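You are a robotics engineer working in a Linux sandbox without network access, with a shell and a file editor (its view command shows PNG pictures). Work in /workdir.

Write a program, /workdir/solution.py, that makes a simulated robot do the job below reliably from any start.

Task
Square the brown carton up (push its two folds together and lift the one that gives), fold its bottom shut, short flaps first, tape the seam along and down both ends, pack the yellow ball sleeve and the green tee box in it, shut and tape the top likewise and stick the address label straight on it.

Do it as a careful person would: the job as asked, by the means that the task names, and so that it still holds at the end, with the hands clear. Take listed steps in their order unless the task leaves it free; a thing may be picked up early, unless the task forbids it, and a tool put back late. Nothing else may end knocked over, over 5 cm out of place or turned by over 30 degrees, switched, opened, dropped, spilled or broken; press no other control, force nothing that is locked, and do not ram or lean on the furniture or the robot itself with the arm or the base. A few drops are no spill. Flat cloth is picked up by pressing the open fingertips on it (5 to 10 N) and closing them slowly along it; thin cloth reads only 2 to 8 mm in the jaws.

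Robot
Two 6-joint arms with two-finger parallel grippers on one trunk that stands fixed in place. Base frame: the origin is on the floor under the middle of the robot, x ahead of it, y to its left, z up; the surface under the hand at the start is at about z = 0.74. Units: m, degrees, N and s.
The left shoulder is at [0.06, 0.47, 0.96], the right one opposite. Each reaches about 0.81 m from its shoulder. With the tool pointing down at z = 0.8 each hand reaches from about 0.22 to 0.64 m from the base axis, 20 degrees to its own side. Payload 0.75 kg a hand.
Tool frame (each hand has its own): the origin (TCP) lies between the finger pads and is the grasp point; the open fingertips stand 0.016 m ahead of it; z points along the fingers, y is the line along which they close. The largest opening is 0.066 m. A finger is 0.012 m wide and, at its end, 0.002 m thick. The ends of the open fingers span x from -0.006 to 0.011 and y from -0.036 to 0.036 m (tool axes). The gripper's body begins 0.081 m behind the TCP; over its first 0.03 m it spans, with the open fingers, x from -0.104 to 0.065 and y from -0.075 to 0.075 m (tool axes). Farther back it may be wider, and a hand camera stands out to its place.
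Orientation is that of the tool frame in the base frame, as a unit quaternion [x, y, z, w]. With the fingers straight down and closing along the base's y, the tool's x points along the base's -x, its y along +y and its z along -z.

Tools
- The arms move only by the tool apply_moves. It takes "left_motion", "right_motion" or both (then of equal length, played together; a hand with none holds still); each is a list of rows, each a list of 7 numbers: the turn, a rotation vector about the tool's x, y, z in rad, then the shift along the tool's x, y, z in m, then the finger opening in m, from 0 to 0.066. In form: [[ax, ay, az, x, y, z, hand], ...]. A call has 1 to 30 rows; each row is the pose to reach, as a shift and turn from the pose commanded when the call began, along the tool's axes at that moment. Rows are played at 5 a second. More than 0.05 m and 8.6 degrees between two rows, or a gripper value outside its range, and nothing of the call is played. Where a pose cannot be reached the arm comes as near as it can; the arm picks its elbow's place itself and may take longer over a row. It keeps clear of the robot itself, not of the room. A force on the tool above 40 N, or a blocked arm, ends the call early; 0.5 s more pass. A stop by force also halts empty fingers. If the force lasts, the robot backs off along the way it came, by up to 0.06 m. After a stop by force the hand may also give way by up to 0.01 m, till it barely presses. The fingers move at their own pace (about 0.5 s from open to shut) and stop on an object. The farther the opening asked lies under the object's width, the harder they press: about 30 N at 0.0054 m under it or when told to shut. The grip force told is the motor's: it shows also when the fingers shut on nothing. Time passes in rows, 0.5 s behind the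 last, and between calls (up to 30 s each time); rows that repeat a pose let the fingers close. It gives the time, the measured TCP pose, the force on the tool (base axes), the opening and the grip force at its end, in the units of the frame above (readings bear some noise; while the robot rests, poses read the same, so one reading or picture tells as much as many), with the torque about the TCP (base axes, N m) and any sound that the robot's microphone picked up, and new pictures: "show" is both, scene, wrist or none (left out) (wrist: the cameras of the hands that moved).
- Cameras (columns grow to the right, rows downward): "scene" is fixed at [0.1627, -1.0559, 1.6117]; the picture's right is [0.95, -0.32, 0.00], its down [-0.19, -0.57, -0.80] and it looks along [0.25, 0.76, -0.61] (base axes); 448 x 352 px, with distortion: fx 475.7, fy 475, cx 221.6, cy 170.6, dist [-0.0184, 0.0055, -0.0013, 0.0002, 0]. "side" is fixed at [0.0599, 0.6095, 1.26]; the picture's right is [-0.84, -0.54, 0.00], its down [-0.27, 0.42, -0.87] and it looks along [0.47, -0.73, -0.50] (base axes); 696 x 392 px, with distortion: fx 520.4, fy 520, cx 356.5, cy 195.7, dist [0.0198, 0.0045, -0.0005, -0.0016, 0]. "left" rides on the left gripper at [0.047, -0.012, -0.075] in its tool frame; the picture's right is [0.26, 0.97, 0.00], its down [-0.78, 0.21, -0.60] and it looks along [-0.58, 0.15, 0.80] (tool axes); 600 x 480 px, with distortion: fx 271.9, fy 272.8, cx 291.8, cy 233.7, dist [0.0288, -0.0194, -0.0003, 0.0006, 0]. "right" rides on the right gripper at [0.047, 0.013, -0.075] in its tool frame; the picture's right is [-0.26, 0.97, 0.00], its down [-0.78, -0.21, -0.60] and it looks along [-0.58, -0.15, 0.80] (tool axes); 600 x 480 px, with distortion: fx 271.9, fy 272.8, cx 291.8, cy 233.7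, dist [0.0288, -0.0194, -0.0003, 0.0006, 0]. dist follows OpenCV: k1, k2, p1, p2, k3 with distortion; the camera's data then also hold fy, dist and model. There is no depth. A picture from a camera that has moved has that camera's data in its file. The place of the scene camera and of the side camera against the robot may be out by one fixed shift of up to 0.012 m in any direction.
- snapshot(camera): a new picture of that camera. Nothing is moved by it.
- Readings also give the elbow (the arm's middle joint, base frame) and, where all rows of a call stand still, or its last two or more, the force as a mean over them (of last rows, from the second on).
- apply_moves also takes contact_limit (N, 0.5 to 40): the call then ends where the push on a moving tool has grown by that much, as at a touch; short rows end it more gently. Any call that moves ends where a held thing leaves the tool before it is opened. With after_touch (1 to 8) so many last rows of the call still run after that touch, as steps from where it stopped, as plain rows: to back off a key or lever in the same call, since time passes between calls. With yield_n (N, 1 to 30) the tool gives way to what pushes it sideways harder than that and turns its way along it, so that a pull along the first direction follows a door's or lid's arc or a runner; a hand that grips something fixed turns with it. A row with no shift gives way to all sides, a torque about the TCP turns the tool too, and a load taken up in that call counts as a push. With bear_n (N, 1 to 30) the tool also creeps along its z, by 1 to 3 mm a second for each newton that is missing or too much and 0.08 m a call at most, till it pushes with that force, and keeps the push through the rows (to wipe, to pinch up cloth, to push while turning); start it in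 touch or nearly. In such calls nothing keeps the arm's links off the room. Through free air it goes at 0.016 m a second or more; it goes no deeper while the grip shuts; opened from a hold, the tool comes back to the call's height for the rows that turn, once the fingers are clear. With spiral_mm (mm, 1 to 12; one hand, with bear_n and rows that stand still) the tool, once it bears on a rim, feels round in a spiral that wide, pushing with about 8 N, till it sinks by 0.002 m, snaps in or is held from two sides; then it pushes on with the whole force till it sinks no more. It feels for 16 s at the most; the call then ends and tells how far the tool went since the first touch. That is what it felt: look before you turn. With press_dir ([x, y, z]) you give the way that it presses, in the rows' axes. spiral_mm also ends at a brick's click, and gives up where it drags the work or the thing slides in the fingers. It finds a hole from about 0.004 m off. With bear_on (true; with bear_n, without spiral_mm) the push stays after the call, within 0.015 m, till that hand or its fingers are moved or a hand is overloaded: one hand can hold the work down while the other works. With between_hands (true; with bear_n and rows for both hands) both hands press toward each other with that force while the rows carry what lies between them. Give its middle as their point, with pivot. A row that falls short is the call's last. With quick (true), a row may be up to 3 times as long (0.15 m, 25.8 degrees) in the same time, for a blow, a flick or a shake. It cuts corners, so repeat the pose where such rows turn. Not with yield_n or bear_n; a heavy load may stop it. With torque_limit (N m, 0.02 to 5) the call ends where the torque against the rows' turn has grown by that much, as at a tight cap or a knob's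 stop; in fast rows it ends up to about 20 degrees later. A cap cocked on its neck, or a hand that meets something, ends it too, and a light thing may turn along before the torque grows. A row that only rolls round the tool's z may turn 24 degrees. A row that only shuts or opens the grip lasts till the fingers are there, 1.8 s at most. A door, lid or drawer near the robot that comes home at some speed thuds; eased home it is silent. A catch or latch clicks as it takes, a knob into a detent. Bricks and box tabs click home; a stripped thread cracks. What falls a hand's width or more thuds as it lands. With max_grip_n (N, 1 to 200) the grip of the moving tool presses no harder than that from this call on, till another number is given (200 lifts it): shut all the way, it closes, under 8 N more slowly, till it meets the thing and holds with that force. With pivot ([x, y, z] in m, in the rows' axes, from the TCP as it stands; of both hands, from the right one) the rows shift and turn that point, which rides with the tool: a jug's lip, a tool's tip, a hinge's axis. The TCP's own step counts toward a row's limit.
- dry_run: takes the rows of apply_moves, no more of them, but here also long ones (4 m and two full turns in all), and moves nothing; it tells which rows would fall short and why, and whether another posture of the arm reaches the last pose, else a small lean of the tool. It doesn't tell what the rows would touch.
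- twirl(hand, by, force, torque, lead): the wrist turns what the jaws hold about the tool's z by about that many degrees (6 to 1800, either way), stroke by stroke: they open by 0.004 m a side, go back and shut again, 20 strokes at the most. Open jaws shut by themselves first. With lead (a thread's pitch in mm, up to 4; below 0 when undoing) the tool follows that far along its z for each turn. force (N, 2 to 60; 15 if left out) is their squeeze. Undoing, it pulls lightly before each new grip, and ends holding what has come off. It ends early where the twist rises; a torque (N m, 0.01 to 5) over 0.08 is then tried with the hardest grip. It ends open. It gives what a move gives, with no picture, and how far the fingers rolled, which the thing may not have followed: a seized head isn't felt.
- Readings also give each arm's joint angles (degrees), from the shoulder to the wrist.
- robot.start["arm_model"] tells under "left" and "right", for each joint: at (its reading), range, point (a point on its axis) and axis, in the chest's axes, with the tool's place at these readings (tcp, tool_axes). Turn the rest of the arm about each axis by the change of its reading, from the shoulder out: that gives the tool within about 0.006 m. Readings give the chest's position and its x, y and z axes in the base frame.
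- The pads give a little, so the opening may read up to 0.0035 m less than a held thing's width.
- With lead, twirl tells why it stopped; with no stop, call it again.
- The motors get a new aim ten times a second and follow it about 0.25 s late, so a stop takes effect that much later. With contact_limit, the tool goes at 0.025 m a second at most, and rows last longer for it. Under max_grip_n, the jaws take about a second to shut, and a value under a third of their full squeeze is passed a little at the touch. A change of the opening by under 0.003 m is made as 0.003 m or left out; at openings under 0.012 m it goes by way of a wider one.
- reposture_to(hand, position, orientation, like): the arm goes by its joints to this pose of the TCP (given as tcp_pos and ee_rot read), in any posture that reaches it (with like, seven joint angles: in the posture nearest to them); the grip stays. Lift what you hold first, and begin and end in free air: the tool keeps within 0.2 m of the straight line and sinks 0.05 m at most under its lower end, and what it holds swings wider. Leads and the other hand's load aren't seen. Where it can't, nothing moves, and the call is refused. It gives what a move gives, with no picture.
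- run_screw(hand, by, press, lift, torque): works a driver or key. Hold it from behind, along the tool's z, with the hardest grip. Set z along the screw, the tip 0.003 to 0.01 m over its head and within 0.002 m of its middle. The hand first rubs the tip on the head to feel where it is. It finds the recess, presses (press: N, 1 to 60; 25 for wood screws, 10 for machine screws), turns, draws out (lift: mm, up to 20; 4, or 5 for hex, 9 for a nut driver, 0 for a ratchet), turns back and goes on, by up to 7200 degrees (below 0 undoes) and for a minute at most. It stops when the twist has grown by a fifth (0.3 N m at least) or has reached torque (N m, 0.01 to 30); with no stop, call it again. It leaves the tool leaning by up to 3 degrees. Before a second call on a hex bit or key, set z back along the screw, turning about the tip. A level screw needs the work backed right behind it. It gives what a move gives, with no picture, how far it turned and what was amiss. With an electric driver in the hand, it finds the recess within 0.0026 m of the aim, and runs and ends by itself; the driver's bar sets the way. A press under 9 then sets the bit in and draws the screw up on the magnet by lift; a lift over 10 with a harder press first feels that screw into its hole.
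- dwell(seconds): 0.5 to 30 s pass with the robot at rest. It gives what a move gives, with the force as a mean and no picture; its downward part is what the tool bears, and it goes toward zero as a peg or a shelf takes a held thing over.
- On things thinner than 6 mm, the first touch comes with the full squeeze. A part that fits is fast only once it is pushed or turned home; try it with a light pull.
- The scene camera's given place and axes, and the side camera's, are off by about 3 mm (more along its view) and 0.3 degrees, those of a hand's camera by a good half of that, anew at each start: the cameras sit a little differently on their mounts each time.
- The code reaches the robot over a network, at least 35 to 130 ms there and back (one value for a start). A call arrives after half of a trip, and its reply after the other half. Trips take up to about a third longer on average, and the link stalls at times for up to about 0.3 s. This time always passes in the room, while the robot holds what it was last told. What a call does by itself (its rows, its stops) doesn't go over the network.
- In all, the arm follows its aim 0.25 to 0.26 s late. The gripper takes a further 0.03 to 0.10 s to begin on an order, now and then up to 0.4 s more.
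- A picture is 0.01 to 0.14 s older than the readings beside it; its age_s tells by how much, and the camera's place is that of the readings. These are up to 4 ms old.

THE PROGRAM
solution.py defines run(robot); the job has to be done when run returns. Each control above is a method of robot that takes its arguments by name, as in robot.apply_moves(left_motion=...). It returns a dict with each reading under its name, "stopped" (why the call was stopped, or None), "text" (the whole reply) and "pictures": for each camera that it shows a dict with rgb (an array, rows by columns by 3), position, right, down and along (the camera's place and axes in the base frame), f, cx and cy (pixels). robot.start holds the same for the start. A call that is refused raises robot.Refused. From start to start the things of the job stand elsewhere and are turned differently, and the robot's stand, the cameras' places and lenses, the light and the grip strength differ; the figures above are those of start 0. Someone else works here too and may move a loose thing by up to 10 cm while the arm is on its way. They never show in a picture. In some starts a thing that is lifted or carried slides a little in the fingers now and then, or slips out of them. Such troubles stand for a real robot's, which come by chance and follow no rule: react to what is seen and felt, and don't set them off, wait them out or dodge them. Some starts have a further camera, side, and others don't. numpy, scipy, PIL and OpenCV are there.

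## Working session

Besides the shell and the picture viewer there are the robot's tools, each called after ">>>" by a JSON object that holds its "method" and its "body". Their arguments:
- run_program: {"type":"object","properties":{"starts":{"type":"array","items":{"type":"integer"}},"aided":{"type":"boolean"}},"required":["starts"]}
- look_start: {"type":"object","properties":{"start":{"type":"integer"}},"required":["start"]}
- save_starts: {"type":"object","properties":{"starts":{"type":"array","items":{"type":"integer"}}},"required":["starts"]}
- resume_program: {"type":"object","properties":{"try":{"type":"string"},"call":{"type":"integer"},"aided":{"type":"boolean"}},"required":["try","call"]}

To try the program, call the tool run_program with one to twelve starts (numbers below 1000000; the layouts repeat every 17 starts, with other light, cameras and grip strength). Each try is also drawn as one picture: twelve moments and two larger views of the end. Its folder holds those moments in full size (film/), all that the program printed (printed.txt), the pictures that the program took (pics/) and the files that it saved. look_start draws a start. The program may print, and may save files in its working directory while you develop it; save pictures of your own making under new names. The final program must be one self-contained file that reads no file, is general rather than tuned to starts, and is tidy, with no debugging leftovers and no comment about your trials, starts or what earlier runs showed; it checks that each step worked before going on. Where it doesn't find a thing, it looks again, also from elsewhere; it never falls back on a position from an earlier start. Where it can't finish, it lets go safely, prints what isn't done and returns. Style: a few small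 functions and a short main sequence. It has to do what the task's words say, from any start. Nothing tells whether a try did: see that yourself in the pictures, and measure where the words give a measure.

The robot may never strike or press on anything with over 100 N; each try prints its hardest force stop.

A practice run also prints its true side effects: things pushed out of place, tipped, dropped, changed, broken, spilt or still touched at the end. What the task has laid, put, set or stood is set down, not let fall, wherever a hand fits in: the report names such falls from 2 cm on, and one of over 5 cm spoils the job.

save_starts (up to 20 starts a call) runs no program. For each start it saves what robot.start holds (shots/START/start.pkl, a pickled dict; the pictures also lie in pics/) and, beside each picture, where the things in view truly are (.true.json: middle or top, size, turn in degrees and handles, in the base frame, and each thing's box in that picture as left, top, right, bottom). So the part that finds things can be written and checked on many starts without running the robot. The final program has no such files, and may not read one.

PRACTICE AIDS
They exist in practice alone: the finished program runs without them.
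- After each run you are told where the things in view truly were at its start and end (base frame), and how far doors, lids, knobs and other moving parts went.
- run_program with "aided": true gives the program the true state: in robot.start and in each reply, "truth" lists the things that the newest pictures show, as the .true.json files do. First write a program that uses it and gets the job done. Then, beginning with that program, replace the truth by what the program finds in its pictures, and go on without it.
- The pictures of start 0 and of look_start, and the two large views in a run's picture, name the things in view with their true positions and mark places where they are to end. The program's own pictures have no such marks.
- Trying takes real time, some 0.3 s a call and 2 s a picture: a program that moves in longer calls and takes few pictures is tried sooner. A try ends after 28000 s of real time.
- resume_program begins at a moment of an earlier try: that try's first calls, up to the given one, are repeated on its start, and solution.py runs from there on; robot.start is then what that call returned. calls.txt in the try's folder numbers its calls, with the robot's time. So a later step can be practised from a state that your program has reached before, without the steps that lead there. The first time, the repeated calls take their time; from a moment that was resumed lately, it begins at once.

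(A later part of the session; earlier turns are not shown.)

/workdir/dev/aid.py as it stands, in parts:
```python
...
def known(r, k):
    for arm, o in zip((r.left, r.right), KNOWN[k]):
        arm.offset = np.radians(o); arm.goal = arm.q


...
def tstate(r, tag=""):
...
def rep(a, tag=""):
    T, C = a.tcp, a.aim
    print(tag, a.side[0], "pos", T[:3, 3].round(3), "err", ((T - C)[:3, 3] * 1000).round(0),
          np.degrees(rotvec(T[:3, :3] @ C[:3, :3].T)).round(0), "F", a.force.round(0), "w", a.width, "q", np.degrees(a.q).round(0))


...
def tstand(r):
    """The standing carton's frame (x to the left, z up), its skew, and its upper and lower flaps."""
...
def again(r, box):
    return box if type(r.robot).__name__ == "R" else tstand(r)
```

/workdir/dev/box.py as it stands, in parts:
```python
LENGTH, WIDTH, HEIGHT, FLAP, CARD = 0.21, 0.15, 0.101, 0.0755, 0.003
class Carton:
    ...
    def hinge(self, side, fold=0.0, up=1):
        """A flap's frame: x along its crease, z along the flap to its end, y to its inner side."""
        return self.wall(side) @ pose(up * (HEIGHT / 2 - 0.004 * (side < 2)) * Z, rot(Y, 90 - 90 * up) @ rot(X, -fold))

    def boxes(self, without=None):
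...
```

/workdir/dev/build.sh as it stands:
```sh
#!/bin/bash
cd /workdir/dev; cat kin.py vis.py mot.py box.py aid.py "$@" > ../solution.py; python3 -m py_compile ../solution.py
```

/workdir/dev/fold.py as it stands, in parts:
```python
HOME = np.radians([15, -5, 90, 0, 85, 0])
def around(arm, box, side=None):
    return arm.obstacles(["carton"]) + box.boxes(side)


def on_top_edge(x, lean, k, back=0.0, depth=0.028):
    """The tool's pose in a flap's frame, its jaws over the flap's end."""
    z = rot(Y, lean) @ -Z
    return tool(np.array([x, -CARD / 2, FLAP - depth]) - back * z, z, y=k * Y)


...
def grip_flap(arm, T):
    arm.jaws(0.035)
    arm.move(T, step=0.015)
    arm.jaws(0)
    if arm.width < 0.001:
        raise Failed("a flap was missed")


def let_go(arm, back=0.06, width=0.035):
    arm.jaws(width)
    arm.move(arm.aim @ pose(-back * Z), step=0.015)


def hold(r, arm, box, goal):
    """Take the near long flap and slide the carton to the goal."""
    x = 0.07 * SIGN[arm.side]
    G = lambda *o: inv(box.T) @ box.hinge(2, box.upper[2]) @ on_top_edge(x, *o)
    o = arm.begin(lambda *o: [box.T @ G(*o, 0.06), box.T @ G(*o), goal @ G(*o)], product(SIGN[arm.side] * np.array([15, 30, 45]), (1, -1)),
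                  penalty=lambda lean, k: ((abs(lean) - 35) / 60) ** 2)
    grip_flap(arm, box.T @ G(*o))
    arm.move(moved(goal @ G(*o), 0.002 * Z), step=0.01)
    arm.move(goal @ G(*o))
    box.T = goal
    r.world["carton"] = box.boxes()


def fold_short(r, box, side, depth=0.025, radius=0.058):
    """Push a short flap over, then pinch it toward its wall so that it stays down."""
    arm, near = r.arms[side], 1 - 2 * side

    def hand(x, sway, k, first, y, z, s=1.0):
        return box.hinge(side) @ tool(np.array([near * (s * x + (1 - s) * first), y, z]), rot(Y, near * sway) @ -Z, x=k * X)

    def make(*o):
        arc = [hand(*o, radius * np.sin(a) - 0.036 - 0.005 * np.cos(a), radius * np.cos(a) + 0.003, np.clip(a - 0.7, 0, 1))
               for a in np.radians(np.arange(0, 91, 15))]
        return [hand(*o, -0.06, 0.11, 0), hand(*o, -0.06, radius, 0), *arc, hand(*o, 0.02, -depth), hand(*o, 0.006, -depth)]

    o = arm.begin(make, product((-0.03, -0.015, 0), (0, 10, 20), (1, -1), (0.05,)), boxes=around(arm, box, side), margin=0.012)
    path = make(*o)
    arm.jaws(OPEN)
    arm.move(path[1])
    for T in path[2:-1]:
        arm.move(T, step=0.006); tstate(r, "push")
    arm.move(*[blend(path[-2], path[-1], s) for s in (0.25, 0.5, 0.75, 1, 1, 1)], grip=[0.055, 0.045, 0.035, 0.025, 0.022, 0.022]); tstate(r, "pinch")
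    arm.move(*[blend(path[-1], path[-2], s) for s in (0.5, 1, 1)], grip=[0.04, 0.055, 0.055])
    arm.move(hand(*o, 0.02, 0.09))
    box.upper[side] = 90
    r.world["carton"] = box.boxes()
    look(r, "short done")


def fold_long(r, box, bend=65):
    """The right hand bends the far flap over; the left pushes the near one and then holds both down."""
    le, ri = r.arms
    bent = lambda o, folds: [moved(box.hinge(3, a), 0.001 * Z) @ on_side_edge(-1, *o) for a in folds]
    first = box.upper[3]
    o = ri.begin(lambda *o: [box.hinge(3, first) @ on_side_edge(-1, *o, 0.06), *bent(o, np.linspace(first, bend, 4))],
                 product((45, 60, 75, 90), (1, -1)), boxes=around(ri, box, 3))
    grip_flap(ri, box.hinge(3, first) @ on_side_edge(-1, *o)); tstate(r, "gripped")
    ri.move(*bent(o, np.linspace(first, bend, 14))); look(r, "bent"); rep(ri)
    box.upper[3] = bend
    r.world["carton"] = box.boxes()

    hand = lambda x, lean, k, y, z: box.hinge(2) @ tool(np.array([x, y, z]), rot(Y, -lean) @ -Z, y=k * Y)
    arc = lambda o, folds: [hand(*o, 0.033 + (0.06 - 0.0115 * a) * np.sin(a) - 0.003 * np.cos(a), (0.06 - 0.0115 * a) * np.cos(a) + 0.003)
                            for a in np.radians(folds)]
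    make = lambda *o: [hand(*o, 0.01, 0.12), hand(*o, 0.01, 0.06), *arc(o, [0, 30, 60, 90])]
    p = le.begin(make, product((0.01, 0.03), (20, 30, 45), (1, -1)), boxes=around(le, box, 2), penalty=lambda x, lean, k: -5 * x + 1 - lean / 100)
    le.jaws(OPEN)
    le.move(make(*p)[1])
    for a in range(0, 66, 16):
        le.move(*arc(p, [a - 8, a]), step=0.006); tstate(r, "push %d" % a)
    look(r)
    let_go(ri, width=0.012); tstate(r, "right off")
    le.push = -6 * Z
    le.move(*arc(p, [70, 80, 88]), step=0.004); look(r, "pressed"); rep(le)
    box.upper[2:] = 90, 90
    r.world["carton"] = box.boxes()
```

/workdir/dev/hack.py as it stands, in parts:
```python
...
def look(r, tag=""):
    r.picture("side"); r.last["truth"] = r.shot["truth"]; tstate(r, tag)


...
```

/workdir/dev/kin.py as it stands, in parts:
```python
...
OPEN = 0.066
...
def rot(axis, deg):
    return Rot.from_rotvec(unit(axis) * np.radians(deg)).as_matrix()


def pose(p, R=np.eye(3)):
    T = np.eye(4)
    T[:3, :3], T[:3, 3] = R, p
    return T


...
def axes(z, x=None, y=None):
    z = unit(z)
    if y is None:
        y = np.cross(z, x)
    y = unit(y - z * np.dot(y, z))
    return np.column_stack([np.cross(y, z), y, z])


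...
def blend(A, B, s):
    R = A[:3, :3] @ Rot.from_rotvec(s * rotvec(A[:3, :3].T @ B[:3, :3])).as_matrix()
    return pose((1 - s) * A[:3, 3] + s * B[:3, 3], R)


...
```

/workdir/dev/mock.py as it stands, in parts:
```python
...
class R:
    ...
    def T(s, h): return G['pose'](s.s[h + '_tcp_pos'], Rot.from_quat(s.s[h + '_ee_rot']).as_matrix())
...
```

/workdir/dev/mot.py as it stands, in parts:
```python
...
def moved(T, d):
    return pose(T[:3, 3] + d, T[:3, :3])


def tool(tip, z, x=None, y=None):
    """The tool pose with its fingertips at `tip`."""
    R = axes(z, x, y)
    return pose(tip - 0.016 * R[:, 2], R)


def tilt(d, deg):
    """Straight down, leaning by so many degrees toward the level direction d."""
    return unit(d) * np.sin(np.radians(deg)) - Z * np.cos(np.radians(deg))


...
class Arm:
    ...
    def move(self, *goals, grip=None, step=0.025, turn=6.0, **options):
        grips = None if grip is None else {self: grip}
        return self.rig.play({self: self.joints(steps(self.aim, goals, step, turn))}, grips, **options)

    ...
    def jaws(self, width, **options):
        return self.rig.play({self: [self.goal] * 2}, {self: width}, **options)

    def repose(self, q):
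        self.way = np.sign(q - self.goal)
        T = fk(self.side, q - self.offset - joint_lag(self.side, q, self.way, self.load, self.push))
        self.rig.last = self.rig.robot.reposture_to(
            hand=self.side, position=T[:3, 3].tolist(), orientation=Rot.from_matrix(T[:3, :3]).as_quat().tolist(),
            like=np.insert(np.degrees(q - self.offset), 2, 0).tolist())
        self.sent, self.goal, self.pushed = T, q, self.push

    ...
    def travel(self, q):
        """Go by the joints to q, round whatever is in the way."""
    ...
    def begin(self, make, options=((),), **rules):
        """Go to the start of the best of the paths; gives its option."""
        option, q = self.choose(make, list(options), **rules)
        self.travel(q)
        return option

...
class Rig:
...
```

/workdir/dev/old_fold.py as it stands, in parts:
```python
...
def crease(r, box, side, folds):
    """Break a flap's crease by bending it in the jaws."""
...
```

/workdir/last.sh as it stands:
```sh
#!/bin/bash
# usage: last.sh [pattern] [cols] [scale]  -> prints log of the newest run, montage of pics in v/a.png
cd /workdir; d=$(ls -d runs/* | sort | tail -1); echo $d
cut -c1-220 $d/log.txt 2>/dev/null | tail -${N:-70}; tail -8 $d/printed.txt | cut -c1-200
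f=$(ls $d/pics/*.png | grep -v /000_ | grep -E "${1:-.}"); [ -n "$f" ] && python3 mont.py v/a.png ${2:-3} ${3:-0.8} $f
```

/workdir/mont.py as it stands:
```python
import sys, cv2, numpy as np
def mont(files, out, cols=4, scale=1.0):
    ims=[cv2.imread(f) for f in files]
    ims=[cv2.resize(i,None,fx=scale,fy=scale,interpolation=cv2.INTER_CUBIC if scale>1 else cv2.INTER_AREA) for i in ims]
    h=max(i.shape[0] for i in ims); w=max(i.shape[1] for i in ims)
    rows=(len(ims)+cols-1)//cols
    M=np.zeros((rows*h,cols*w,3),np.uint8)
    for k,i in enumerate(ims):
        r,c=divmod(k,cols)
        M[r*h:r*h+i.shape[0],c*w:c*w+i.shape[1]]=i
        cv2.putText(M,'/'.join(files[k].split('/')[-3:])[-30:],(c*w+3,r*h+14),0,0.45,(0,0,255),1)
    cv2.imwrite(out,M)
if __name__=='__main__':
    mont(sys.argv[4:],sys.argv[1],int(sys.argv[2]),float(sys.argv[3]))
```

View /workdir/v/a.png

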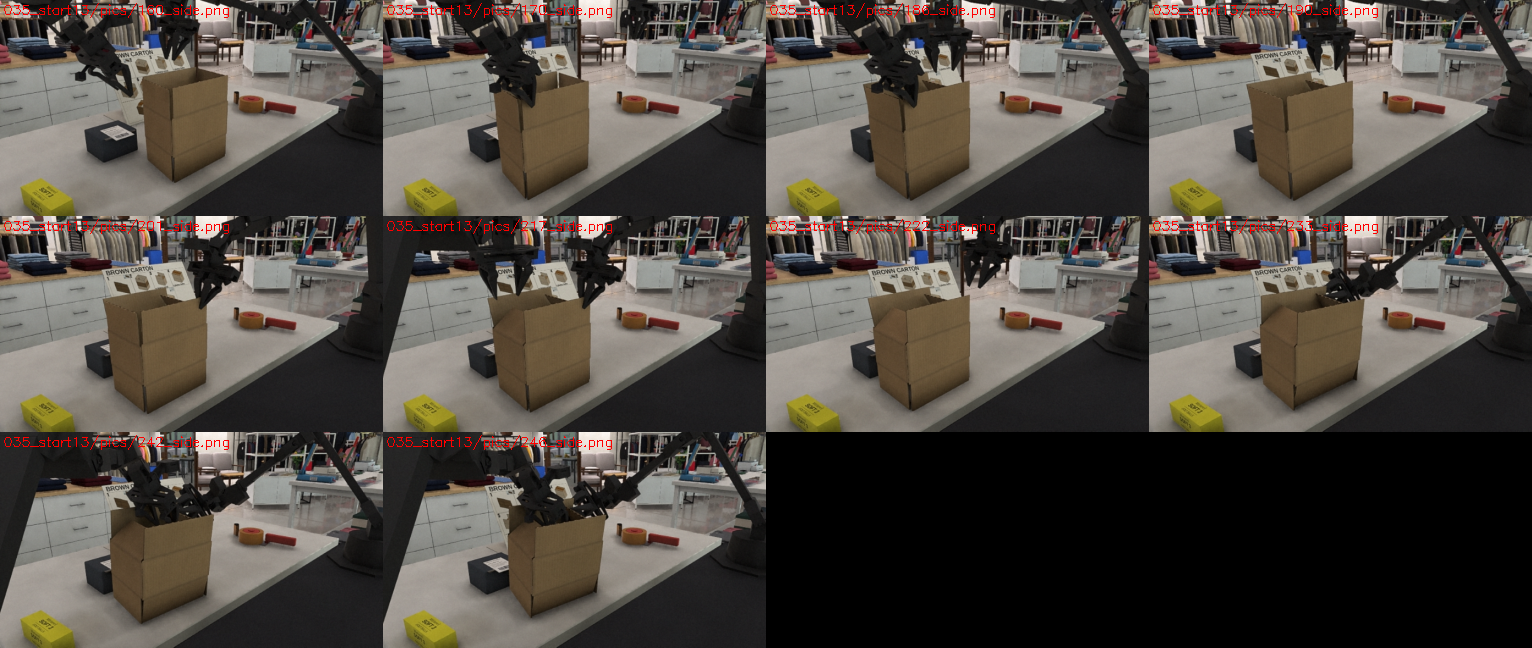

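```bash
cd /workdir/dev && python3 - <<'E'
s=open('fold.py').read()
a=s.index('def fold_short'); b=s.index('def fold_long')
s=s[:a]+'''def push_short(r, box, side, to=110, radius=0.056):
    """Push a short flap over with the shut fingertips, close to the wall that is held."""
    arm, near, first = r.arms[side], 1 - 2 * side, box.upper[side]

    def path(o, folds, off=0.0):
        sway, lean, k = o
        z = rot(Y, sway) @ tilt(Y, lean)
        return [box.hinge(side) @ tool(rot(X, -a) @ np.array([0.042 * near, -CARD - 0.002 - off, radius]), z, x=k * X) for a in folds]

    o = arm.begin(lambda *o: path(o, [first], 0.045) + path(o, np.linspace(first, to, 5)),
                  product((-30, -15, 0, 15, 30), (15, 30), (1, -1)), boxes=around(arm, box, side))
    arm.jaws(0)
    arm.move(*path(o, [first], 0.008))
    for a in np.linspace(first, to, 7)[1:]:
        arm.move(*path(o, [a - 12, a - 6, a]), step=0.004); tstate(r, "push %d" % a)
    arm.move(*path(o, np.linspace(to, 50, 8)), *path(o, [40], 0.04), step=0.01); tstate(r, "back")
    box.upper[side] = 56
    r.world["carton"] = box.boxes()


def pinch_short(r, box, side, depth=0.026):
    """Pinch a short flap toward its wall, so that it stays down."""
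    arm, near = r.arms[side], 1 - 2 * side
    hand = lambda x, sway, k, y, z: box.hinge(side) @ tool(np.array([-near * x, y, z]), rot(Y, near * sway) @ -Z, x=k * X)
    make = lambda *o: [hand(*o, 0.018, 0.07), hand(*o, 0.018, -depth), hand(*o, 0.005, -depth)]
    o = arm.begin(make, product((0.015, 0.03, 0.04, 0.05), (10, 20, 30), (1, -1)), boxes=around(arm, box, side), margin=0.02)
    above, wide, narrow = make(*o)
    arm.jaws(OPEN)
    arm.move(wide, step=0.008); tstate(r, "down"); rep(arm)
    arm.move(*[blend(wide, narrow, s) for s in (0.25, 0.5, 0.75, 1, 1, 1)], grip=[0.055, 0.045, 0.035, 0.025, 0.021, 0.021]); tstate(r, "pinch")
    arm.move(*[blend(narrow, wide, s) for s in (0.5, 1, 1)], grip=[0.04, 0.055, 0.055])
    arm.move(above)
    box.upper[side] = 90
    r.world["carton"] = box.boxes()
    look(r, "short done")


'''+s[b:]
open('fold.py','w').write(s)
E
cat > e3.py <<'E'


def run(robot):
    r = Rig(robot); known(r, 13)
    le, ri = r.arms
    ri.repose(ri.goal); le.repose(le.goal)
    box = tstand(r)
    goal = pose([0.44, -0.01, box.T[2, 3]], axes(Z, x=Y))
    for side in (0, 1):
        pusher, holder = r.arms[side], r.arms[1 - side]
        pusher.travel(HOME)
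        hold(r, holder, box, goal); box = again(r, box); push_short(r, box, side); let_go(holder); holder.travel(HOME)
        box = again(r, box); pinch_short(r, box, side); box = again(r, box)
    le.travel(HOME)
    fold_long(r, box)
E
./build.sh hack.py fold.py e3.py && python3 mock.py ../runs/031_start13; grep -E "choose" /tmp/mock/log.txt
```

```text
MOCK ok 93 calls 156 s
choose right [30. -1.] cost 0.06 room 17 [ 29.  -1. 102.  29.  67. -70.]
choose left [-15  15  -1] cost 0.19 room 13 [  34.   28.   67.   20.   93. -159.]
choose left [ 0.05 20.    1.  ] cost 0.16 room 15 [ 48.  36.  50. -12.  78.  39.]
choose left [-30.   1.] cost 0.05 room 47 [ 40.   9.  89.  26.  64. -58.]
choose right [15 15  1] cost 0.09 room 14 [  34.   19.   82.   21.   80. -142.]
choose right [ 0.04 20.   -1.  ] cost 0.23 room 14 [ 47.  34.  55. -17.  81.  58.]
choose right [90  1] cost 0.07 room 58 [ 12.  38.  91. -83. -81.  50.]
choose left [ 0.01 45.   -1.  ] cost 0.59 room 16 [ 46.  19.  77.  37.  54. 121.]
```

>>> {"method": "resume_program", "body": {"try": "runs/025_start13", "call": 124, "aided": true}}

```text
start 13: the program ran to its end; ended at 369 s after 107 calls; force stops 0; side effects: mail carton back bottom is still touched; mail carton front bottom is still touched; picture: runs/036_start13/film.png
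truly, at the start (base frame, m): brown carton middle [0.48, -0.225, 0.742], turned -90.0 degrees; yellow ball sleeve middle [0.494, 0.112, 0.763], turned -171.0 degrees; brown carton inside top [0.435, -0.225, 0.818], turned -90.0 degrees; green tee box middle [0.455, -0.009, 0.755], turned 73.0 degrees; address label middle [0.601, 0.03, 0.815], turned -90.0 degrees; brown carton back bottom flap middle [0.391, -0.375, 0.751], turned to 0.0 degrees (shut 90.0, open 0.0); brown carton front bottom flap middle [0.391, -0.225, 0.742], turned to 0.0 degrees (shut 90.0, open 0.0); brown carton left bottom flap middle [0.395, -0.195, 0.748], turned to 0.0 degrees (shut 90.0, open 0.0); brown carton right bottom flap middle [0.395, -0.405, 0.744], turned to -0.0 degrees (shut 90.0, open 0.0); brown carton back wall middle [0.48, -0.375, 0.751], turned to 178.0 degrees (shut 90.0, open 0.0); brown carton left wall middle [0.48, -0.195, 0.748], turned to 2.0 degrees (shut 90.0, open 0.0); brown carton right wall middle [0.48, -0.405, 0.744], turned to 2.0 degrees (shut 90.0, open 0.0); brown carton back top flap middle [0.569, -0.375, 0.751], turned to 0.0 degrees (shut 90.0, open 0.0); brown carton left top flap middle [0.565, -0.195, 0.748], turned to 0.0 degrees (shut 90.0, open 0.0); brown carton front top flap middle [0.569, -0.225, 0.742], turned to 0.0 degrees (shut 90.0, open 0.0); brown carton right top flap middle [0.565, -0.405, 0.744], turned to -0.0 degrees (shut 90.0, open 0.0)
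truly, at the end (base frame, m): brown carton middle [0.412, -0.045, 0.865], turned -120.0 degrees; yellow ball sleeve middle [0.479, 0.276, 0.763], turned -172.0 degrees; brown carton inside top [0.474, -0.081, 0.917], turned -120.0 degrees; green tee box middle [0.35, 0.292, 0.755], turned 73.0 degrees; address label middle [0.601, 0.03, 0.815], turned -90.0 degrees; brown carton front bottom flap middle [0.403, -0.04, 0.953], turned to -1.7 degrees (shut 90.0, open 0.0); brown carton right bottom flap middle [0.418, -0.171, 0.956], turned to 15.7 degrees (shut 90.0, open 0.0); brown carton left bottom flap middle [0.518, 0.005, 0.957], turned to 0.4 degrees (shut 90.0, open 0.0); brown carton back bottom flap middle [0.525, -0.133, 0.969], turned to 0.5 degrees (shut 90.0, open 0.0); brown carton right wall middle [0.419, -0.184, 0.873], turned to 82.3 degrees (shut 90.0, open 0.0); brown carton left wall middle [0.526, 0.001, 0.873], turned to 82.3 degrees (shut 90.0, open 0.0); brown carton back wall middle [0.533, -0.138, 0.881], turned to 97.7 degrees (shut 90.0, open 0.0); brown carton front top flap middle [0.41, -0.044, 0.777], turned to -17.9 degrees (shut 90.0, open 0.0); brown carton right top flap middle [0.426, -0.189, 0.788], turned to -1.2 degrees (shut 90.0, open 0.0); brown carton left top flap middle [0.534, -0.004, 0.788], turned to 0.6 degrees (shut 90.0, open 0.0); brown carton back top flap middle [0.54, -0.142, 0.792], turned to 1.3 degrees (shut 90.0, open 0.0)
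truly, parts that move: brown carton back bottom flap turns from 90 (shut) to 0 (open) degrees: 0 at the start, -4.6 to 6.9 on the way, 0.5 at the end; brown carton front bottom flap turns from 90 (shut) to 0 (open) degrees: 0 at the start, -4.5 to 2.9 on the way, -1.7 at the end; brown carton left bottom flap turns from 90 (shut) to 0 (open) degrees: 0 at the start, 0 to 15 on the way, 0.4 at the end; brown carton right bottom flap turns from 90 (shut) to 0 (open) degrees: -0 at the start, -0 to 36.9 on the way, 15.7 at the end; brown carton back wall turns from 90 (shut) to 0 (open) degrees: 178 at the start, 60.8 to 178 on the way, 97.7 at the end; brown carton left wall turns from 90 (shut) to 0 (open) degrees: 2 at the start, 2 to 119.2 on the way, 82.3 at the end; brown carton right wall turns from 90 (shut) to 0 (open) degrees: 2 at the start, 2 to 119.2 on the way, 82.3 at the end; brown carton back top flap turns from 90 (shut) to 0 (open) degrees: 0 at the start, -0.7 to 7.4 on the way, 1.3 at the end
```

```bash
cd /workdir && sed -i 's/^cut -c1-220 $d\/log.txt 2>\/dev\/null/grep -v "^travel" $d\/log.txt 2>\/dev\/null | cut -c1-220/' last.sh; ./last.sh . 4 0.55
```

```text
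runs/036_start13
 t=225 walls 79.9 79.9 | bot LRFB    0    0    1    0 | top    1    0    2    0 [0.361, -0.092, 0.866] -89.0 90
choose right [30. -1.] cost 0.06 room 17 [ 29.  -1. 102.  29.  67. -70.]
 t=239 walls 78.3 78.3 | bot LRFB    0    0    0    0 | top    1    0    1    0 [0.365, 0.003, 0.867] -90.0 90
choose left [-15  30  -1] cost 0.19 room 9 [  28.   25.   76. -147.  -85.    8.]
push 18 t=251 walls 78.1 78.1 | bot LRFB   10    0    0    0 | top    1    0    1    0 [0.366, 0.003, 0.866] -90.0 90
push 36 t=252 walls 74.2 74.3 | bot LRFB   12    0   -1    0 | top    1    0   -1    1 [0.369, 0.001, 0.866] -91.0 90
push 55 t=254 walls 71.5 71.5 | bot LRFB   14    0   -2    0 | top    1    0   -2    1 [0.37, 0.0, 0.866] -91.0 90
push 73 t=256 walls 63.9 63.9 | bot LRFB   15    0   -4    0 | top    1    0   -2    0 [0.372, -0.001, 0.866] -90.0 90
push 91 t=258 walls 22.3 22.3 | bot LRFB    1    0    0    0 | top    0    0    2   -1 [0.36, 0.002, 0.866] -87.0 90
push 110 t=260 walls 22.4 22.4 | bot LRFB    1    0    0    0 | top    0    0    2   -1 [0.36, 0.002, 0.866] -87.0 90
back t=263 walls 52.0 52.0 | bot LRFB    2    0    1    0 | top    0    0    1    0 [0.359, 0.004, 0.866] -89.0 90
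 t=268 walls 53.3 53.3 | bot LRFB    2    0    1    0 | top    0    0    1    0 [0.359, 0.003, 0.866] -89.0 90
choose left [ 0.05 20.    1.  ] cost 2.21 room -1 [51. 36. 51. -5. 74. 16.]
down t=280 walls 67.2 67.2 | bot LRFB    1    0    0    0 | top    0    0   -2    4 [0.356, 0.049, 0.867] -104.0 90
 l pos [0.451 0.022 0.924] err [ 7. -3. 22.] [-1. -2. -1.] F [ 0. -1. 20.] w 0.0661 q [51. 37. 64. -7. 57. 17.]
pinch t=282 walls 67.9 67.9 | bot LRFB    2    0    0    0 | top    0    0   -1    3 [0.358, 0.055, 0.872] -105.0 91
short done t=284 walls 68.3 68.3 | bot LRFB    1    0    0    0 | top    0    0   -1    2 [0.351, 0.05, 0.866] -105.0 90
 t=284 walls 68.3 68.3 | bot LRFB    1    0    0    0 | top    0    0   -1    2 [0.351, 0.05, 0.866] -105.0 90
choose left [-30.   1.] cost 0.07 room 34 [ 32.  10.  88.  30.  75. -80.]
 t=296 walls 67.9 67.9 | bot LRFB    0    0    0    0 | top    0    0    0    2 [0.36, 0.023, 0.866] -90.0 90
choose right [15 30  1] cost 0.17 room 10 [  34.    8.  102.   34.   57. -143.]
push 18 t=304 walls 73.2 73.2 | bot LRFB    0    7    0    0 | top    0    0    0    2 [0.363, 0.024, 0.866] -88.0 90
push 36 t=305 walls 77.1 77.1 | bot LRFB    0   14   -1   -1 | top    0    0   -1    2 [0.368, 0.026, 0.866] -87.0 90
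push 55 t=307 walls 96.5 96.5 | bot LRFB    0   16   -1   -2 | top    0    0   -1    1 [0.37, 0.027, 0.866] -86.0 90
push 73 t=309 walls 107.1 107.1 | bot LRFB    0   15   -2   -2 | top    0    0   -1    1 [0.369, 0.027, 0.866] -87.0 90
push 91 t=311 walls 118.6 118.6 | bot LRFB    0    7   -1   -2 | top    0    0    1    1 [0.367, 0.027, 0.866] -88.0 90
push 110 t=312 walls 119.2 119.2 | bot LRFB    0    6   -1   -2 | top    0    0    0    1 [0.368, 0.028, 0.866] -88.0 90
back t=316 walls 85.6 85.6 | bot LRFB    0    6   -1   -2 | top    0    0    1    1 [0.362, 0.025, 0.866] -89.0 90
 t=321 walls 85.6 85.6 | bot LRFB    0    6   -1   -2 | top    0    0    1    1 [0.362, 0.025, 0.866] -89.0 90
choose right [ 0.04 20.   -1.  ] cost 0.15 room 15 [ 49.  39.  45. -16.  84.  53.]
down t=333 walls 78.1 78.1 | bot LRFB    0   27   -1   -3 | top    0    0    0    1 [0.373, -0.015, 0.877] -101.0 89
 r pos [ 0.478 -0.066  0.921] err [ 3.  3. 19.] [ 0. -2.  2.] F [ 0.  4. 17.] w 0.0661 q [ 50.  39.  60. -18.  68.  57.]
pinch t=334 walls 79.3 79.3 | bot LRFB    0   35   -1   -5 | top    0    0    0    1 [0.37, -0.027, 0.884] -102.0 88
short done t=337 walls 80.3 80.3 | bot LRFB    0   12   -1   -1 | top    0    0    0    1 [0.383, -0.005, 0.866] -104.0 90
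 t=337 walls 80.3 80.3 | bot LRFB    0   12   -1   -1 | top    0    0    0    1 [0.383, -0.005, 0.866] -104.0 90
choose right [90  1] cost 0.06 room 58 [  9.  27. 112. -72. -75.  39.]
gripped t=348 walls 78.7 78.7 | bot LRFB    0   15   -1   -1 | top    0    0    0    1 [0.386, 0.013, 0.867] -103.0 90
STOP stopped in row 14 (right hand): the arm was blocked; the commanded pose is now the measured one
bent t=352 walls 98.3 98.3 | bot LRFB    0   16   -2    5 | top    0   -1   12    1 [0.372, -0.004, 0.88] -111.0 88
 r pos [ 0.468 -0.154  0.969] err [-0. -0. -0.] [0. 0. 0.] F [ 0. -2.  4.] w 0.0158 q [ 20.  28. 115. -57. -73. -21.]
choose left [ 0.03 45.   -1.  ] cost 2.95 room -1 [ 45.  32.  56.  40.  70. 114.]
push 0 t=359 walls 98.8 98.8 | bot LRFB    0   16    0    5 | top    0   -1    7    1 [0.38, -0.007, 0.881] -113.0 88
push 16 t=360 walls 100.4 100.4 | bot LRFB    0   16   -1    5 | top    0   -1    4    3 [0.382, -0.016, 0.881] -112.0 89
push 32 t=362 walls 102.9 102.9 | bot LRFB    0   16   -1    6 | top    0   -1    3    4 [0.383, -0.026, 0.881] -112.0 89
push 48 t=363 walls 104.7 104.7 | bot LRFB    0   16   -2    6 | top    0   -1    2    6 [0.383, -0.033, 0.881] -112.0 90
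push 64 t=364 walls 106.0 106.0 | bot LRFB    0   17   -2    7 | top    0   -1    1    7 [0.385, -0.04, 0.88] -112.0 90
 t=364 walls 106.0 106.0 | bot LRFB    0   17   -2    7 | top    0   -1    1    7 [0.385, -0.04, 0.88] -112.0 90
right off t=367 walls 88.6 88.6 | bot LRFB    0   16    3    2 | top    0   -1   -2    1 [0.391, -0.045, 0.874] -118.0 87
pressed t=369 walls 82.3 82.3 | bot LRFB    0   16   -2    0 | top    1   -1  -18    1 [0.412, -0.045, 0.865] -120.0 84
 l pos [ 0.435 -0.054  0.949] err [-17. -12.  17.] [-2. -1. -3.] F [-3.  4. 20.] w 0.0661 q [ 43.  50.  45.  44.  68. 104.]
```

View /workdir/v/a.png

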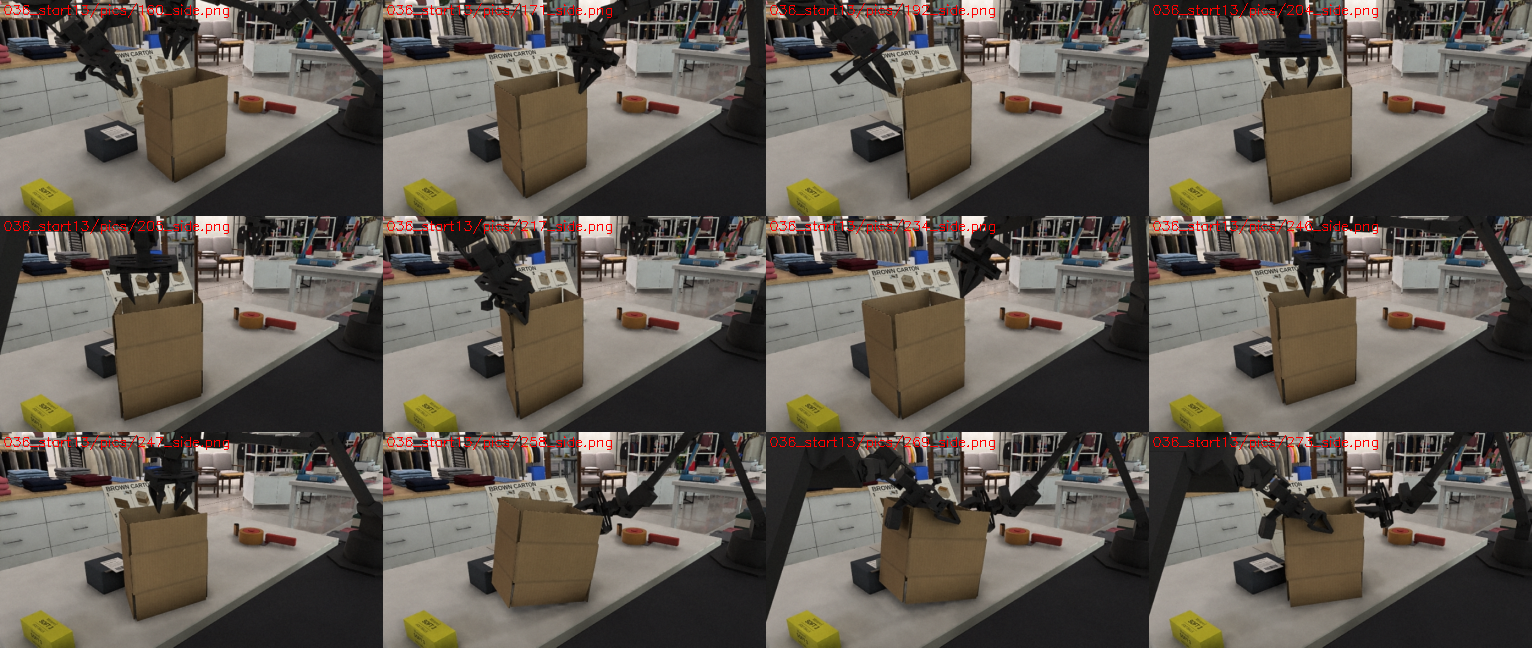

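```bash
cd /workdir/dev
python3 - <<'E'
s=open('fold.py').read()
a=s.index('def hold(')
s=s[:a]+'''def crease(r, box, side):
    """Break a short flap's crease by bending it in the jaws; it then keeps the walls from racking."""
    arm, first = r.arms[side], box.upper[side]
    bent = lambda x, lean, k, to, folds: [moved(box.hinge(side, a), 0.002 * Z) @ on_top_edge(x, lean, k) for a in folds]
    make = lambda *o: [box.hinge(side, first) @ on_top_edge(*o[:3], 0.06), *bent(*o, np.linspace(first, o[3], 4))]
    o = arm.begin(make, product((-0.035, 0, 0.035), (-30, -15, 0, 15, 30), (1, -1), (42, 48)), boxes=around(arm, box, side),
                  penalty=lambda x, lean, k, to: (lean / 90) ** 2 - to / 25 + 3, margin=0.012)
    grip_flap(arm, box.hinge(side, first) @ on_top_edge(*o[:3]))
    arm.move(*bent(*o, np.linspace(first, o[3], 12)), *bent(*o, np.linspace(o[3], 20, 5)))
    box.upper[side] = 20
    let_go(arm); tstate(r, "creased")
    r.world["carton"] = box.boxes()


'''+s[a:]
open('fold.py','w').write(s)
E
cat > e3.py <<'E'


def run(robot):
    r = Rig(robot); known(r, 13)
    le, ri = r.arms
    ri.repose(ri.goal); le.repose(le.goal)
    box = tstand(r)
    goal = pose([0.44, -0.01, box.T[2, 3]], axes(Z, x=Y))
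    crease(r, box, 1); box = again(r, box)
    for side in (1, 0):
        pusher, holder = r.arms[side], r.arms[1 - side]
        pusher.travel(HOME)
        hold(r, holder, box, goal); box = again(r, box); push_short(r, box, side); let_go(holder); holder.travel(HOME)
        box = again(r, box)
        if box.upper[side] < 45: return
        pinch_short(r, box, side); box = again(r, box)
        if box.upper[side] < 70: return
    le.travel(HOME)
    fold_long(r, box)
E
./build.sh hack.py fold.py e3.py && python3 mock.py ../runs/031_start13; grep -E "choose" /tmp/mock/log.txt
```

```text
MOCK ok 105 calls 177 s
choose right [  0.035 -30.      1.     48.   ] cost 1.31 room 10 [ 45.   7.  93. -27.  64.  63.]
choose left [-30.   1.] cost 0.05 room 47 [ 49.  22.  71.  21.  65. -45.]
choose right [15 15  1] cost 0.08 room 14 [  36.   22.   75.   21.   84. -139.]
choose right [ 0.04 20.   -1.  ] cost 0.23 room 14 [ 47.  34.  55. -17.  81.  58.]
choose right [30. -1.] cost 0.05 room 47 [ 41.  10.  88.  25.  64. -57.]
choose left [-15  15  -1] cost 0.19 room 13 [  34.   28.   67.   20.   93. -159.]
choose left [ 0.05 20.    1.  ] cost 0.16 room 15 [ 48.  36.  50. -12.  78.  39.]
choose right [90  1] cost 0.07 room 58 [ 12.  38.  91. -83. -81.  50.]
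choose left [ 0.01 45.   -1.  ] cost 0.59 room 16 [ 46.  19.  77.  37.  54. 121.]
```

>>> {"method": "resume_program", "body": {"try": "runs/025_start13", "call": 124, "aided": true}}

```text
start 13: the program ran to its end; ended at 375 s after 112 calls; force stops 0; side effects: mail carton front bottom is still touched; picture: runs/037_start13/film.png
truly, at the start (base frame, m): brown carton middle [0.48, -0.225, 0.742], turned -90.0 degrees; yellow ball sleeve middle [0.494, 0.112, 0.763], turned -171.0 degrees; brown carton inside top [0.435, -0.225, 0.818], turned -90.0 degrees; green tee box middle [0.455, -0.009, 0.755], turned 73.0 degrees; address label middle [0.601, 0.03, 0.815], turned -90.0 degrees; brown carton back bottom flap middle [0.391, -0.375, 0.751], turned to 0.0 degrees (shut 90.0, open 0.0); brown carton front bottom flap middle [0.391, -0.225, 0.742], turned to 0.0 degrees (shut 90.0, open 0.0); brown carton left bottom flap middle [0.395, -0.195, 0.748], turned to 0.0 degrees (shut 90.0, open 0.0); brown carton right bottom flap middle [0.395, -0.405, 0.744], turned to -0.0 degrees (shut 90.0, open 0.0); brown carton back wall middle [0.48, -0.375, 0.751], turned to 178.0 degrees (shut 90.0, open 0.0); brown carton left wall middle [0.48, -0.195, 0.748], turned to 2.0 degrees (shut 90.0, open 0.0); brown carton right wall middle [0.48, -0.405, 0.744], turned to 2.0 degrees (shut 90.0, open 0.0); brown carton back top flap middle [0.569, -0.375, 0.751], turned to 0.0 degrees (shut 90.0, open 0.0); brown carton left top flap middle [0.565, -0.195, 0.748], turned to 0.0 degrees (shut 90.0, open 0.0); brown carton front top flap middle [0.569, -0.225, 0.742], turned to 0.0 degrees (shut 90.0, open 0.0); brown carton right top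 flap middle [0.565, -0.405, 0.744], turned to -0.0 degrees (shut 90.0, open 0.0)
truly, at the end (base frame, m): brown carton middle [0.387, -0.016, 0.866], turned -98.0 degrees; yellow ball sleeve middle [0.479, 0.276, 0.763], turned -172.0 degrees; brown carton inside top [0.463, -0.027, 0.911], turned -98.0 degrees; green tee box middle [0.35, 0.292, 0.755], turned 73.0 degrees; address label middle [0.601, 0.03, 0.816], turned -90.0 degrees; brown carton front bottom flap middle [0.39, -0.016, 0.955], turned to 4.4 degrees (shut 90.0, open 0.0); brown carton right bottom flap middle [0.455, -0.098, 0.915], turned to 88.0 degrees (shut 90.0, open 0.0); brown carton right wall middle [0.448, -0.136, 0.866], turned to 87.6 degrees (shut 90.0, open 0.0); brown carton left bottom flap middle [0.471, 0.039, 0.916], turned to 85.2 degrees (shut 90.0, open 0.0); brown carton back bottom flap middle [0.522, -0.041, 0.952], turned to 25.0 degrees (shut 90.0, open 0.0); brown carton back wall middle [0.539, -0.043, 0.866], turned to 92.4 degrees (shut 90.0, open 0.0); brown carton left wall middle [0.478, 0.076, 0.866], turned to 87.6 degrees (shut 90.0, open 0.0); brown carton right top flap middle [0.448, -0.135, 0.781], turned to 0.0 degrees (shut 90.0, open 0.0); brown carton front top flap middle [0.39, -0.016, 0.778], turned to 4.4 degrees (shut 90.0, open 0.0); brown carton back top flap middle [0.538, -0.043, 0.778], turned to 1.4 degrees (shut 90.0, open 0.0); brown carton left top flap middle [0.478, 0.075, 0.781], turned to 1.2 degrees (shut 90.0, open 0.0)
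truly, parts that move: brown carton back bottom flap turns from 90 (shut) to 0 (open) degrees: 0 at the start, -7.2 to 54.2 on the way, 25 at the end; brown carton front bottom flap turns from 90 (shut) to 0 (open) degrees: 0 at the start, -0.3 to 13.7 on the way, 4.4 at the end; brown carton left bottom flap turns from 90 (shut) to 0 (open) degrees: 0 at the start, -0.4 to 144.7 on the way, 85.2 at the end; brown carton right bottom flap turns from 90 (shut) to 0 (open) degrees: -0 at the start, -0.3 to 145.2 on the way, 88 at the end; brown carton back wall turns from 90 (shut) to 0 (open) degrees: 178 at the start, 90.6 to 178 on the way, 92.4 at the end; brown carton left wall turns from 90 (shut) to 0 (open) degrees: 2 at the start, 2 to 89.4 on the way, 87.6 at the end; brown carton right wall turns from 90 (shut) to 0 (open) degrees: 2 at the start, 2 to 89.4 on the way, 87.6 at the end; brown carton back top flap turns from 90 (shut) to 0 (open) degrees: 0 at the start, 0 to 5.2 on the way, 1.4 at the end
```

```bash
cd /workdir && ./last.sh . 4 0.55
```

```text
runs/037_start13
 t=225 walls 79.9 79.9 | bot LRFB    0    0    1    0 | top    1    0    2    0 [0.361, -0.092, 0.866] -89.0 90
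choose right [  0.035 -30.      1.     48.   ] cost 1.31 room 10 [ 45.   7.  93. -27.  64.  63.]
creased t=242 walls 81.8 81.8 | bot LRFB    0   18    1   -1 | top    1    0    1    0 [0.362, -0.093, 0.866] -91.0 90
 t=242 walls 81.8 81.8 | bot LRFB    0   18    1   -1 | top    1    0    1    0 [0.362, -0.093, 0.866] -91.0 90
choose left [-30.   1.] cost 0.05 room 47 [ 49.  23.  69.  22.  66. -46.]
 t=254 walls 77.2 77.2 | bot LRFB    0   18    0   -2 | top    1    0    1    0 [0.355, 0.001, 0.866] -90.0 90
choose right [15 15  1] cost 0.08 room 14 [  36.   18.   80.   21.   81. -137.]
push 33 t=261 walls 77.5 77.5 | bot LRFB    0   25    0   -3 | top    1    0    0    0 [0.358, 0.002, 0.866] -89.0 90
push 48 t=263 walls 79.6 79.6 | bot LRFB    0   36    0   -5 | top    1    0    0    1 [0.36, 0.003, 0.866] -89.0 90
push 63 t=264 walls 80.8 80.8 | bot LRFB    0   48    0   -7 | top    1    0   -1    1 [0.36, 0.004, 0.866] -89.0 90
push 79 t=266 walls 84.5 84.5 | bot LRFB    0   63    0   -6 | top    1    0   -1    1 [0.36, 0.004, 0.866] -89.0 90
push 94 t=267 walls 87.4 87.4 | bot LRFB    0   84    0   -2 | top    1    0    0    1 [0.359, 0.003, 0.866] -89.0 90
push 110 t=269 walls 87.4 87.4 | bot LRFB    0  104    0   -2 | top    1    0    1    1 [0.358, 0.003, 0.866] -89.0 90
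back t=272 walls 87.4 87.4 | bot LRFB    0   53    0   -2 | top    1    0    1    1 [0.358, 0.003, 0.866] -89.0 90
 t=276 walls 87.4 87.4 | bot LRFB    0   53    0   -2 | top    1    0    1    1 [0.358, 0.003, 0.866] -89.0 90
choose right [ 0.05 20.   -1.  ] cost 0.12 room 16 [ 48.  35.  52. -15.  80.  51.]
down t=287 walls 87.3 87.3 | bot LRFB    0  116    0   -2 | top    1    0    1    1 [0.358, 0.003, 0.866] -89.0 90
 r pos [ 0.483 -0.088  0.907] err [ 2. -0.  5.] [ 0. -1. -1.] F [ 0. -0.  5.] w 0.0659 q [ 47.  37.  66. -17.  64.  56.]
STOP stopped in row 6 (right hand): the held thing left the tool; the commanded pose is now the measured 
pinch t=290 walls 88.1 88.1 | bot LRFB    0  145    0   -2 | top    1    0    1    1 [0.354, 0.0, 0.867] -89.0 90
short done t=292 walls 87.6 87.6 | bot LRFB    0   80    0   -2 | top    1    0    1    1 [0.355, 0.001, 0.866] -89.0 90
 t=292 walls 87.6 87.6 | bot LRFB    0   80    0   -2 | top    1    0    1    1 [0.355, 0.001, 0.866] -89.0 90
choose right [30. -1.] cost 0.05 room 47 [ 42.   8.  91.  25.  63. -57.]
 t=301 walls 87.9 87.9 | bot LRFB    0   80    0   -1 | top    1    0    1    1 [0.359, -0.006, 0.867] -89.0 90
choose left [-15  15  -1] cost 0.09 room 14 [  35.   23.   75.   21.   86. -151.]
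push 18 t=310 walls 87.8 87.8 | bot LRFB    9   80    0   -1 | top    1    0    0    1 [0.362, -0.007, 0.867] -90.0 90
push 36 t=312 walls 87.2 87.3 | bot LRFB   21   80    0   -1 | top    1    0    0    1 [0.364, -0.008, 0.866] -91.0 90
push 54 t=314 walls 87.2 87.3 | bot LRFB   42   80    0   -1 | top    1    0    0    1 [0.364, -0.008, 0.866] -91.0 90
push 73 t=315 walls 87.2 87.2 | bot LRFB   61   80    0   -1 | top    1    0    0    1 [0.364, -0.008, 0.866] -91.0 90
push 91 t=317 walls 87.4 87.4 | bot LRFB   80   80    0   -1 | top    1    0    0    1 [0.364, -0.008, 0.866] -91.0 90
push 110 t=319 walls 87.4 87.4 | bot LRFB  100   80    0   -1 | top    1    0    1    1 [0.363, -0.008, 0.866] -91.0 90
back t=322 walls 87.4 87.4 | bot LRFB   51   80    0   -1 | top    1    0    1    1 [0.362, -0.008, 0.866] -90.0 90
 t=326 walls 87.4 87.4 | bot LRFB   51   80    0   -1 | top    1    0    1    1 [0.362, -0.008, 0.866] -90.0 90
choose left [ 0.05 20.    1.  ] cost 0.07 room 17 [ 48.  38.  47. -14.  81.  45.]
down t=338 walls 87.8 87.8 | bot LRFB  114   80    0   -1 | top    1    0    1    1 [0.363, -0.009, 0.866] -90.0 90
 l pos [0.486 0.073 0.908] err [2. 0. 6.] [-0. -1.  0.] F [ 1. -1.  6.] w 0.0659 q [ 48.  39.  63. -16.  64.  50.]
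STOP stopped in row 6 (left hand): the held thing left the tool; the commanded pose is now the measured o
pinch t=340 walls 87.3 87.3 | bot LRFB  145   80    0   -1 | top    1    0    1    1 [0.36, -0.005, 0.867] -91.0 90
short done t=343 walls 87.4 87.4 | bot LRFB   84   80    0   -1 | top    1    0    1    1 [0.36, -0.006, 0.866] -90.0 90
 t=343 walls 87.4 87.4 | bot LRFB   84   80    0   -1 | top    1    0    1    1 [0.36, -0.006, 0.866] -90.0 90
choose right [90  1] cost 0.07 room 58 [ 13.  38.  92. -81. -80.  51.]
gripped t=356 walls 87.5 87.5 | bot LRFB   76   80    0   -1 | top    1    0    1    1 [0.361, -0.005, 0.867] -91.0 90
bent t=359 walls 89.4 89.4 | bot LRFB   77   81    0   15 | top    1    0   17    0 [0.344, -0.006, 0.864] -94.0 89
 r pos [ 0.473 -0.111  0.966] err [12. -5. 23.] [ 3.  7. -1.] F [ 4. -1. 19.] w 0.0191 q [ 21.  36.  99. -71. -76. -16.]
choose left [ 0.03 30.    1.  ] cost 0.59 room 15 [ 52.  32.  51.  19.  74. -40.]
push 0 t=365 walls 89.3 89.2 | bot LRFB   79   83    5   19 | top    1    0   16    1 [0.345, -0.006, 0.864] -94.0 89
push 16 t=366 walls 89.2 89.2 | bot LRFB   80   84   12   21 | top    1    0   15    2 [0.346, -0.006, 0.865] -94.0 89
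push 32 t=367 walls 89.2 89.1 | bot LRFB   81   84   13   23 | top    1    0   13    4 [0.351, -0.007, 0.866] -95.0 89
push 48 t=369 walls 89.1 89.1 | bot LRFB   82   85   14   26 | top    1    0   10    5 [0.358, -0.007, 0.867] -96.0 90
push 64 t=370 walls 88.1 88.1 | bot LRFB   86   88    9   54 | top    1    0    3    2 [0.378, -0.004, 0.866] -99.0 90
 t=370 walls 88.1 88.1 | bot LRFB   86   89    9   54 | top    1    0    3    2 [0.378, -0.004, 0.866] -99.0 90
right off t=373 walls 87.6 87.6 | bot LRFB   85   88    3   25 | top    1    0    4    1 [0.386, -0.011, 0.869] -100.0 91
pressed t=375 walls 87.6 87.6 | bot LRFB   85   88    4   25 | top    1    0    4    1 [0.387, -0.016, 0.866] -98.0 90
 l pos [ 0.424 -0.04   0.952] err [-13. -12.  17.] [-2. -0. -1.] F [-1.  0. 22.] w 0.0661 q [ 48.  43.  51.  24.  65. -50.]
```

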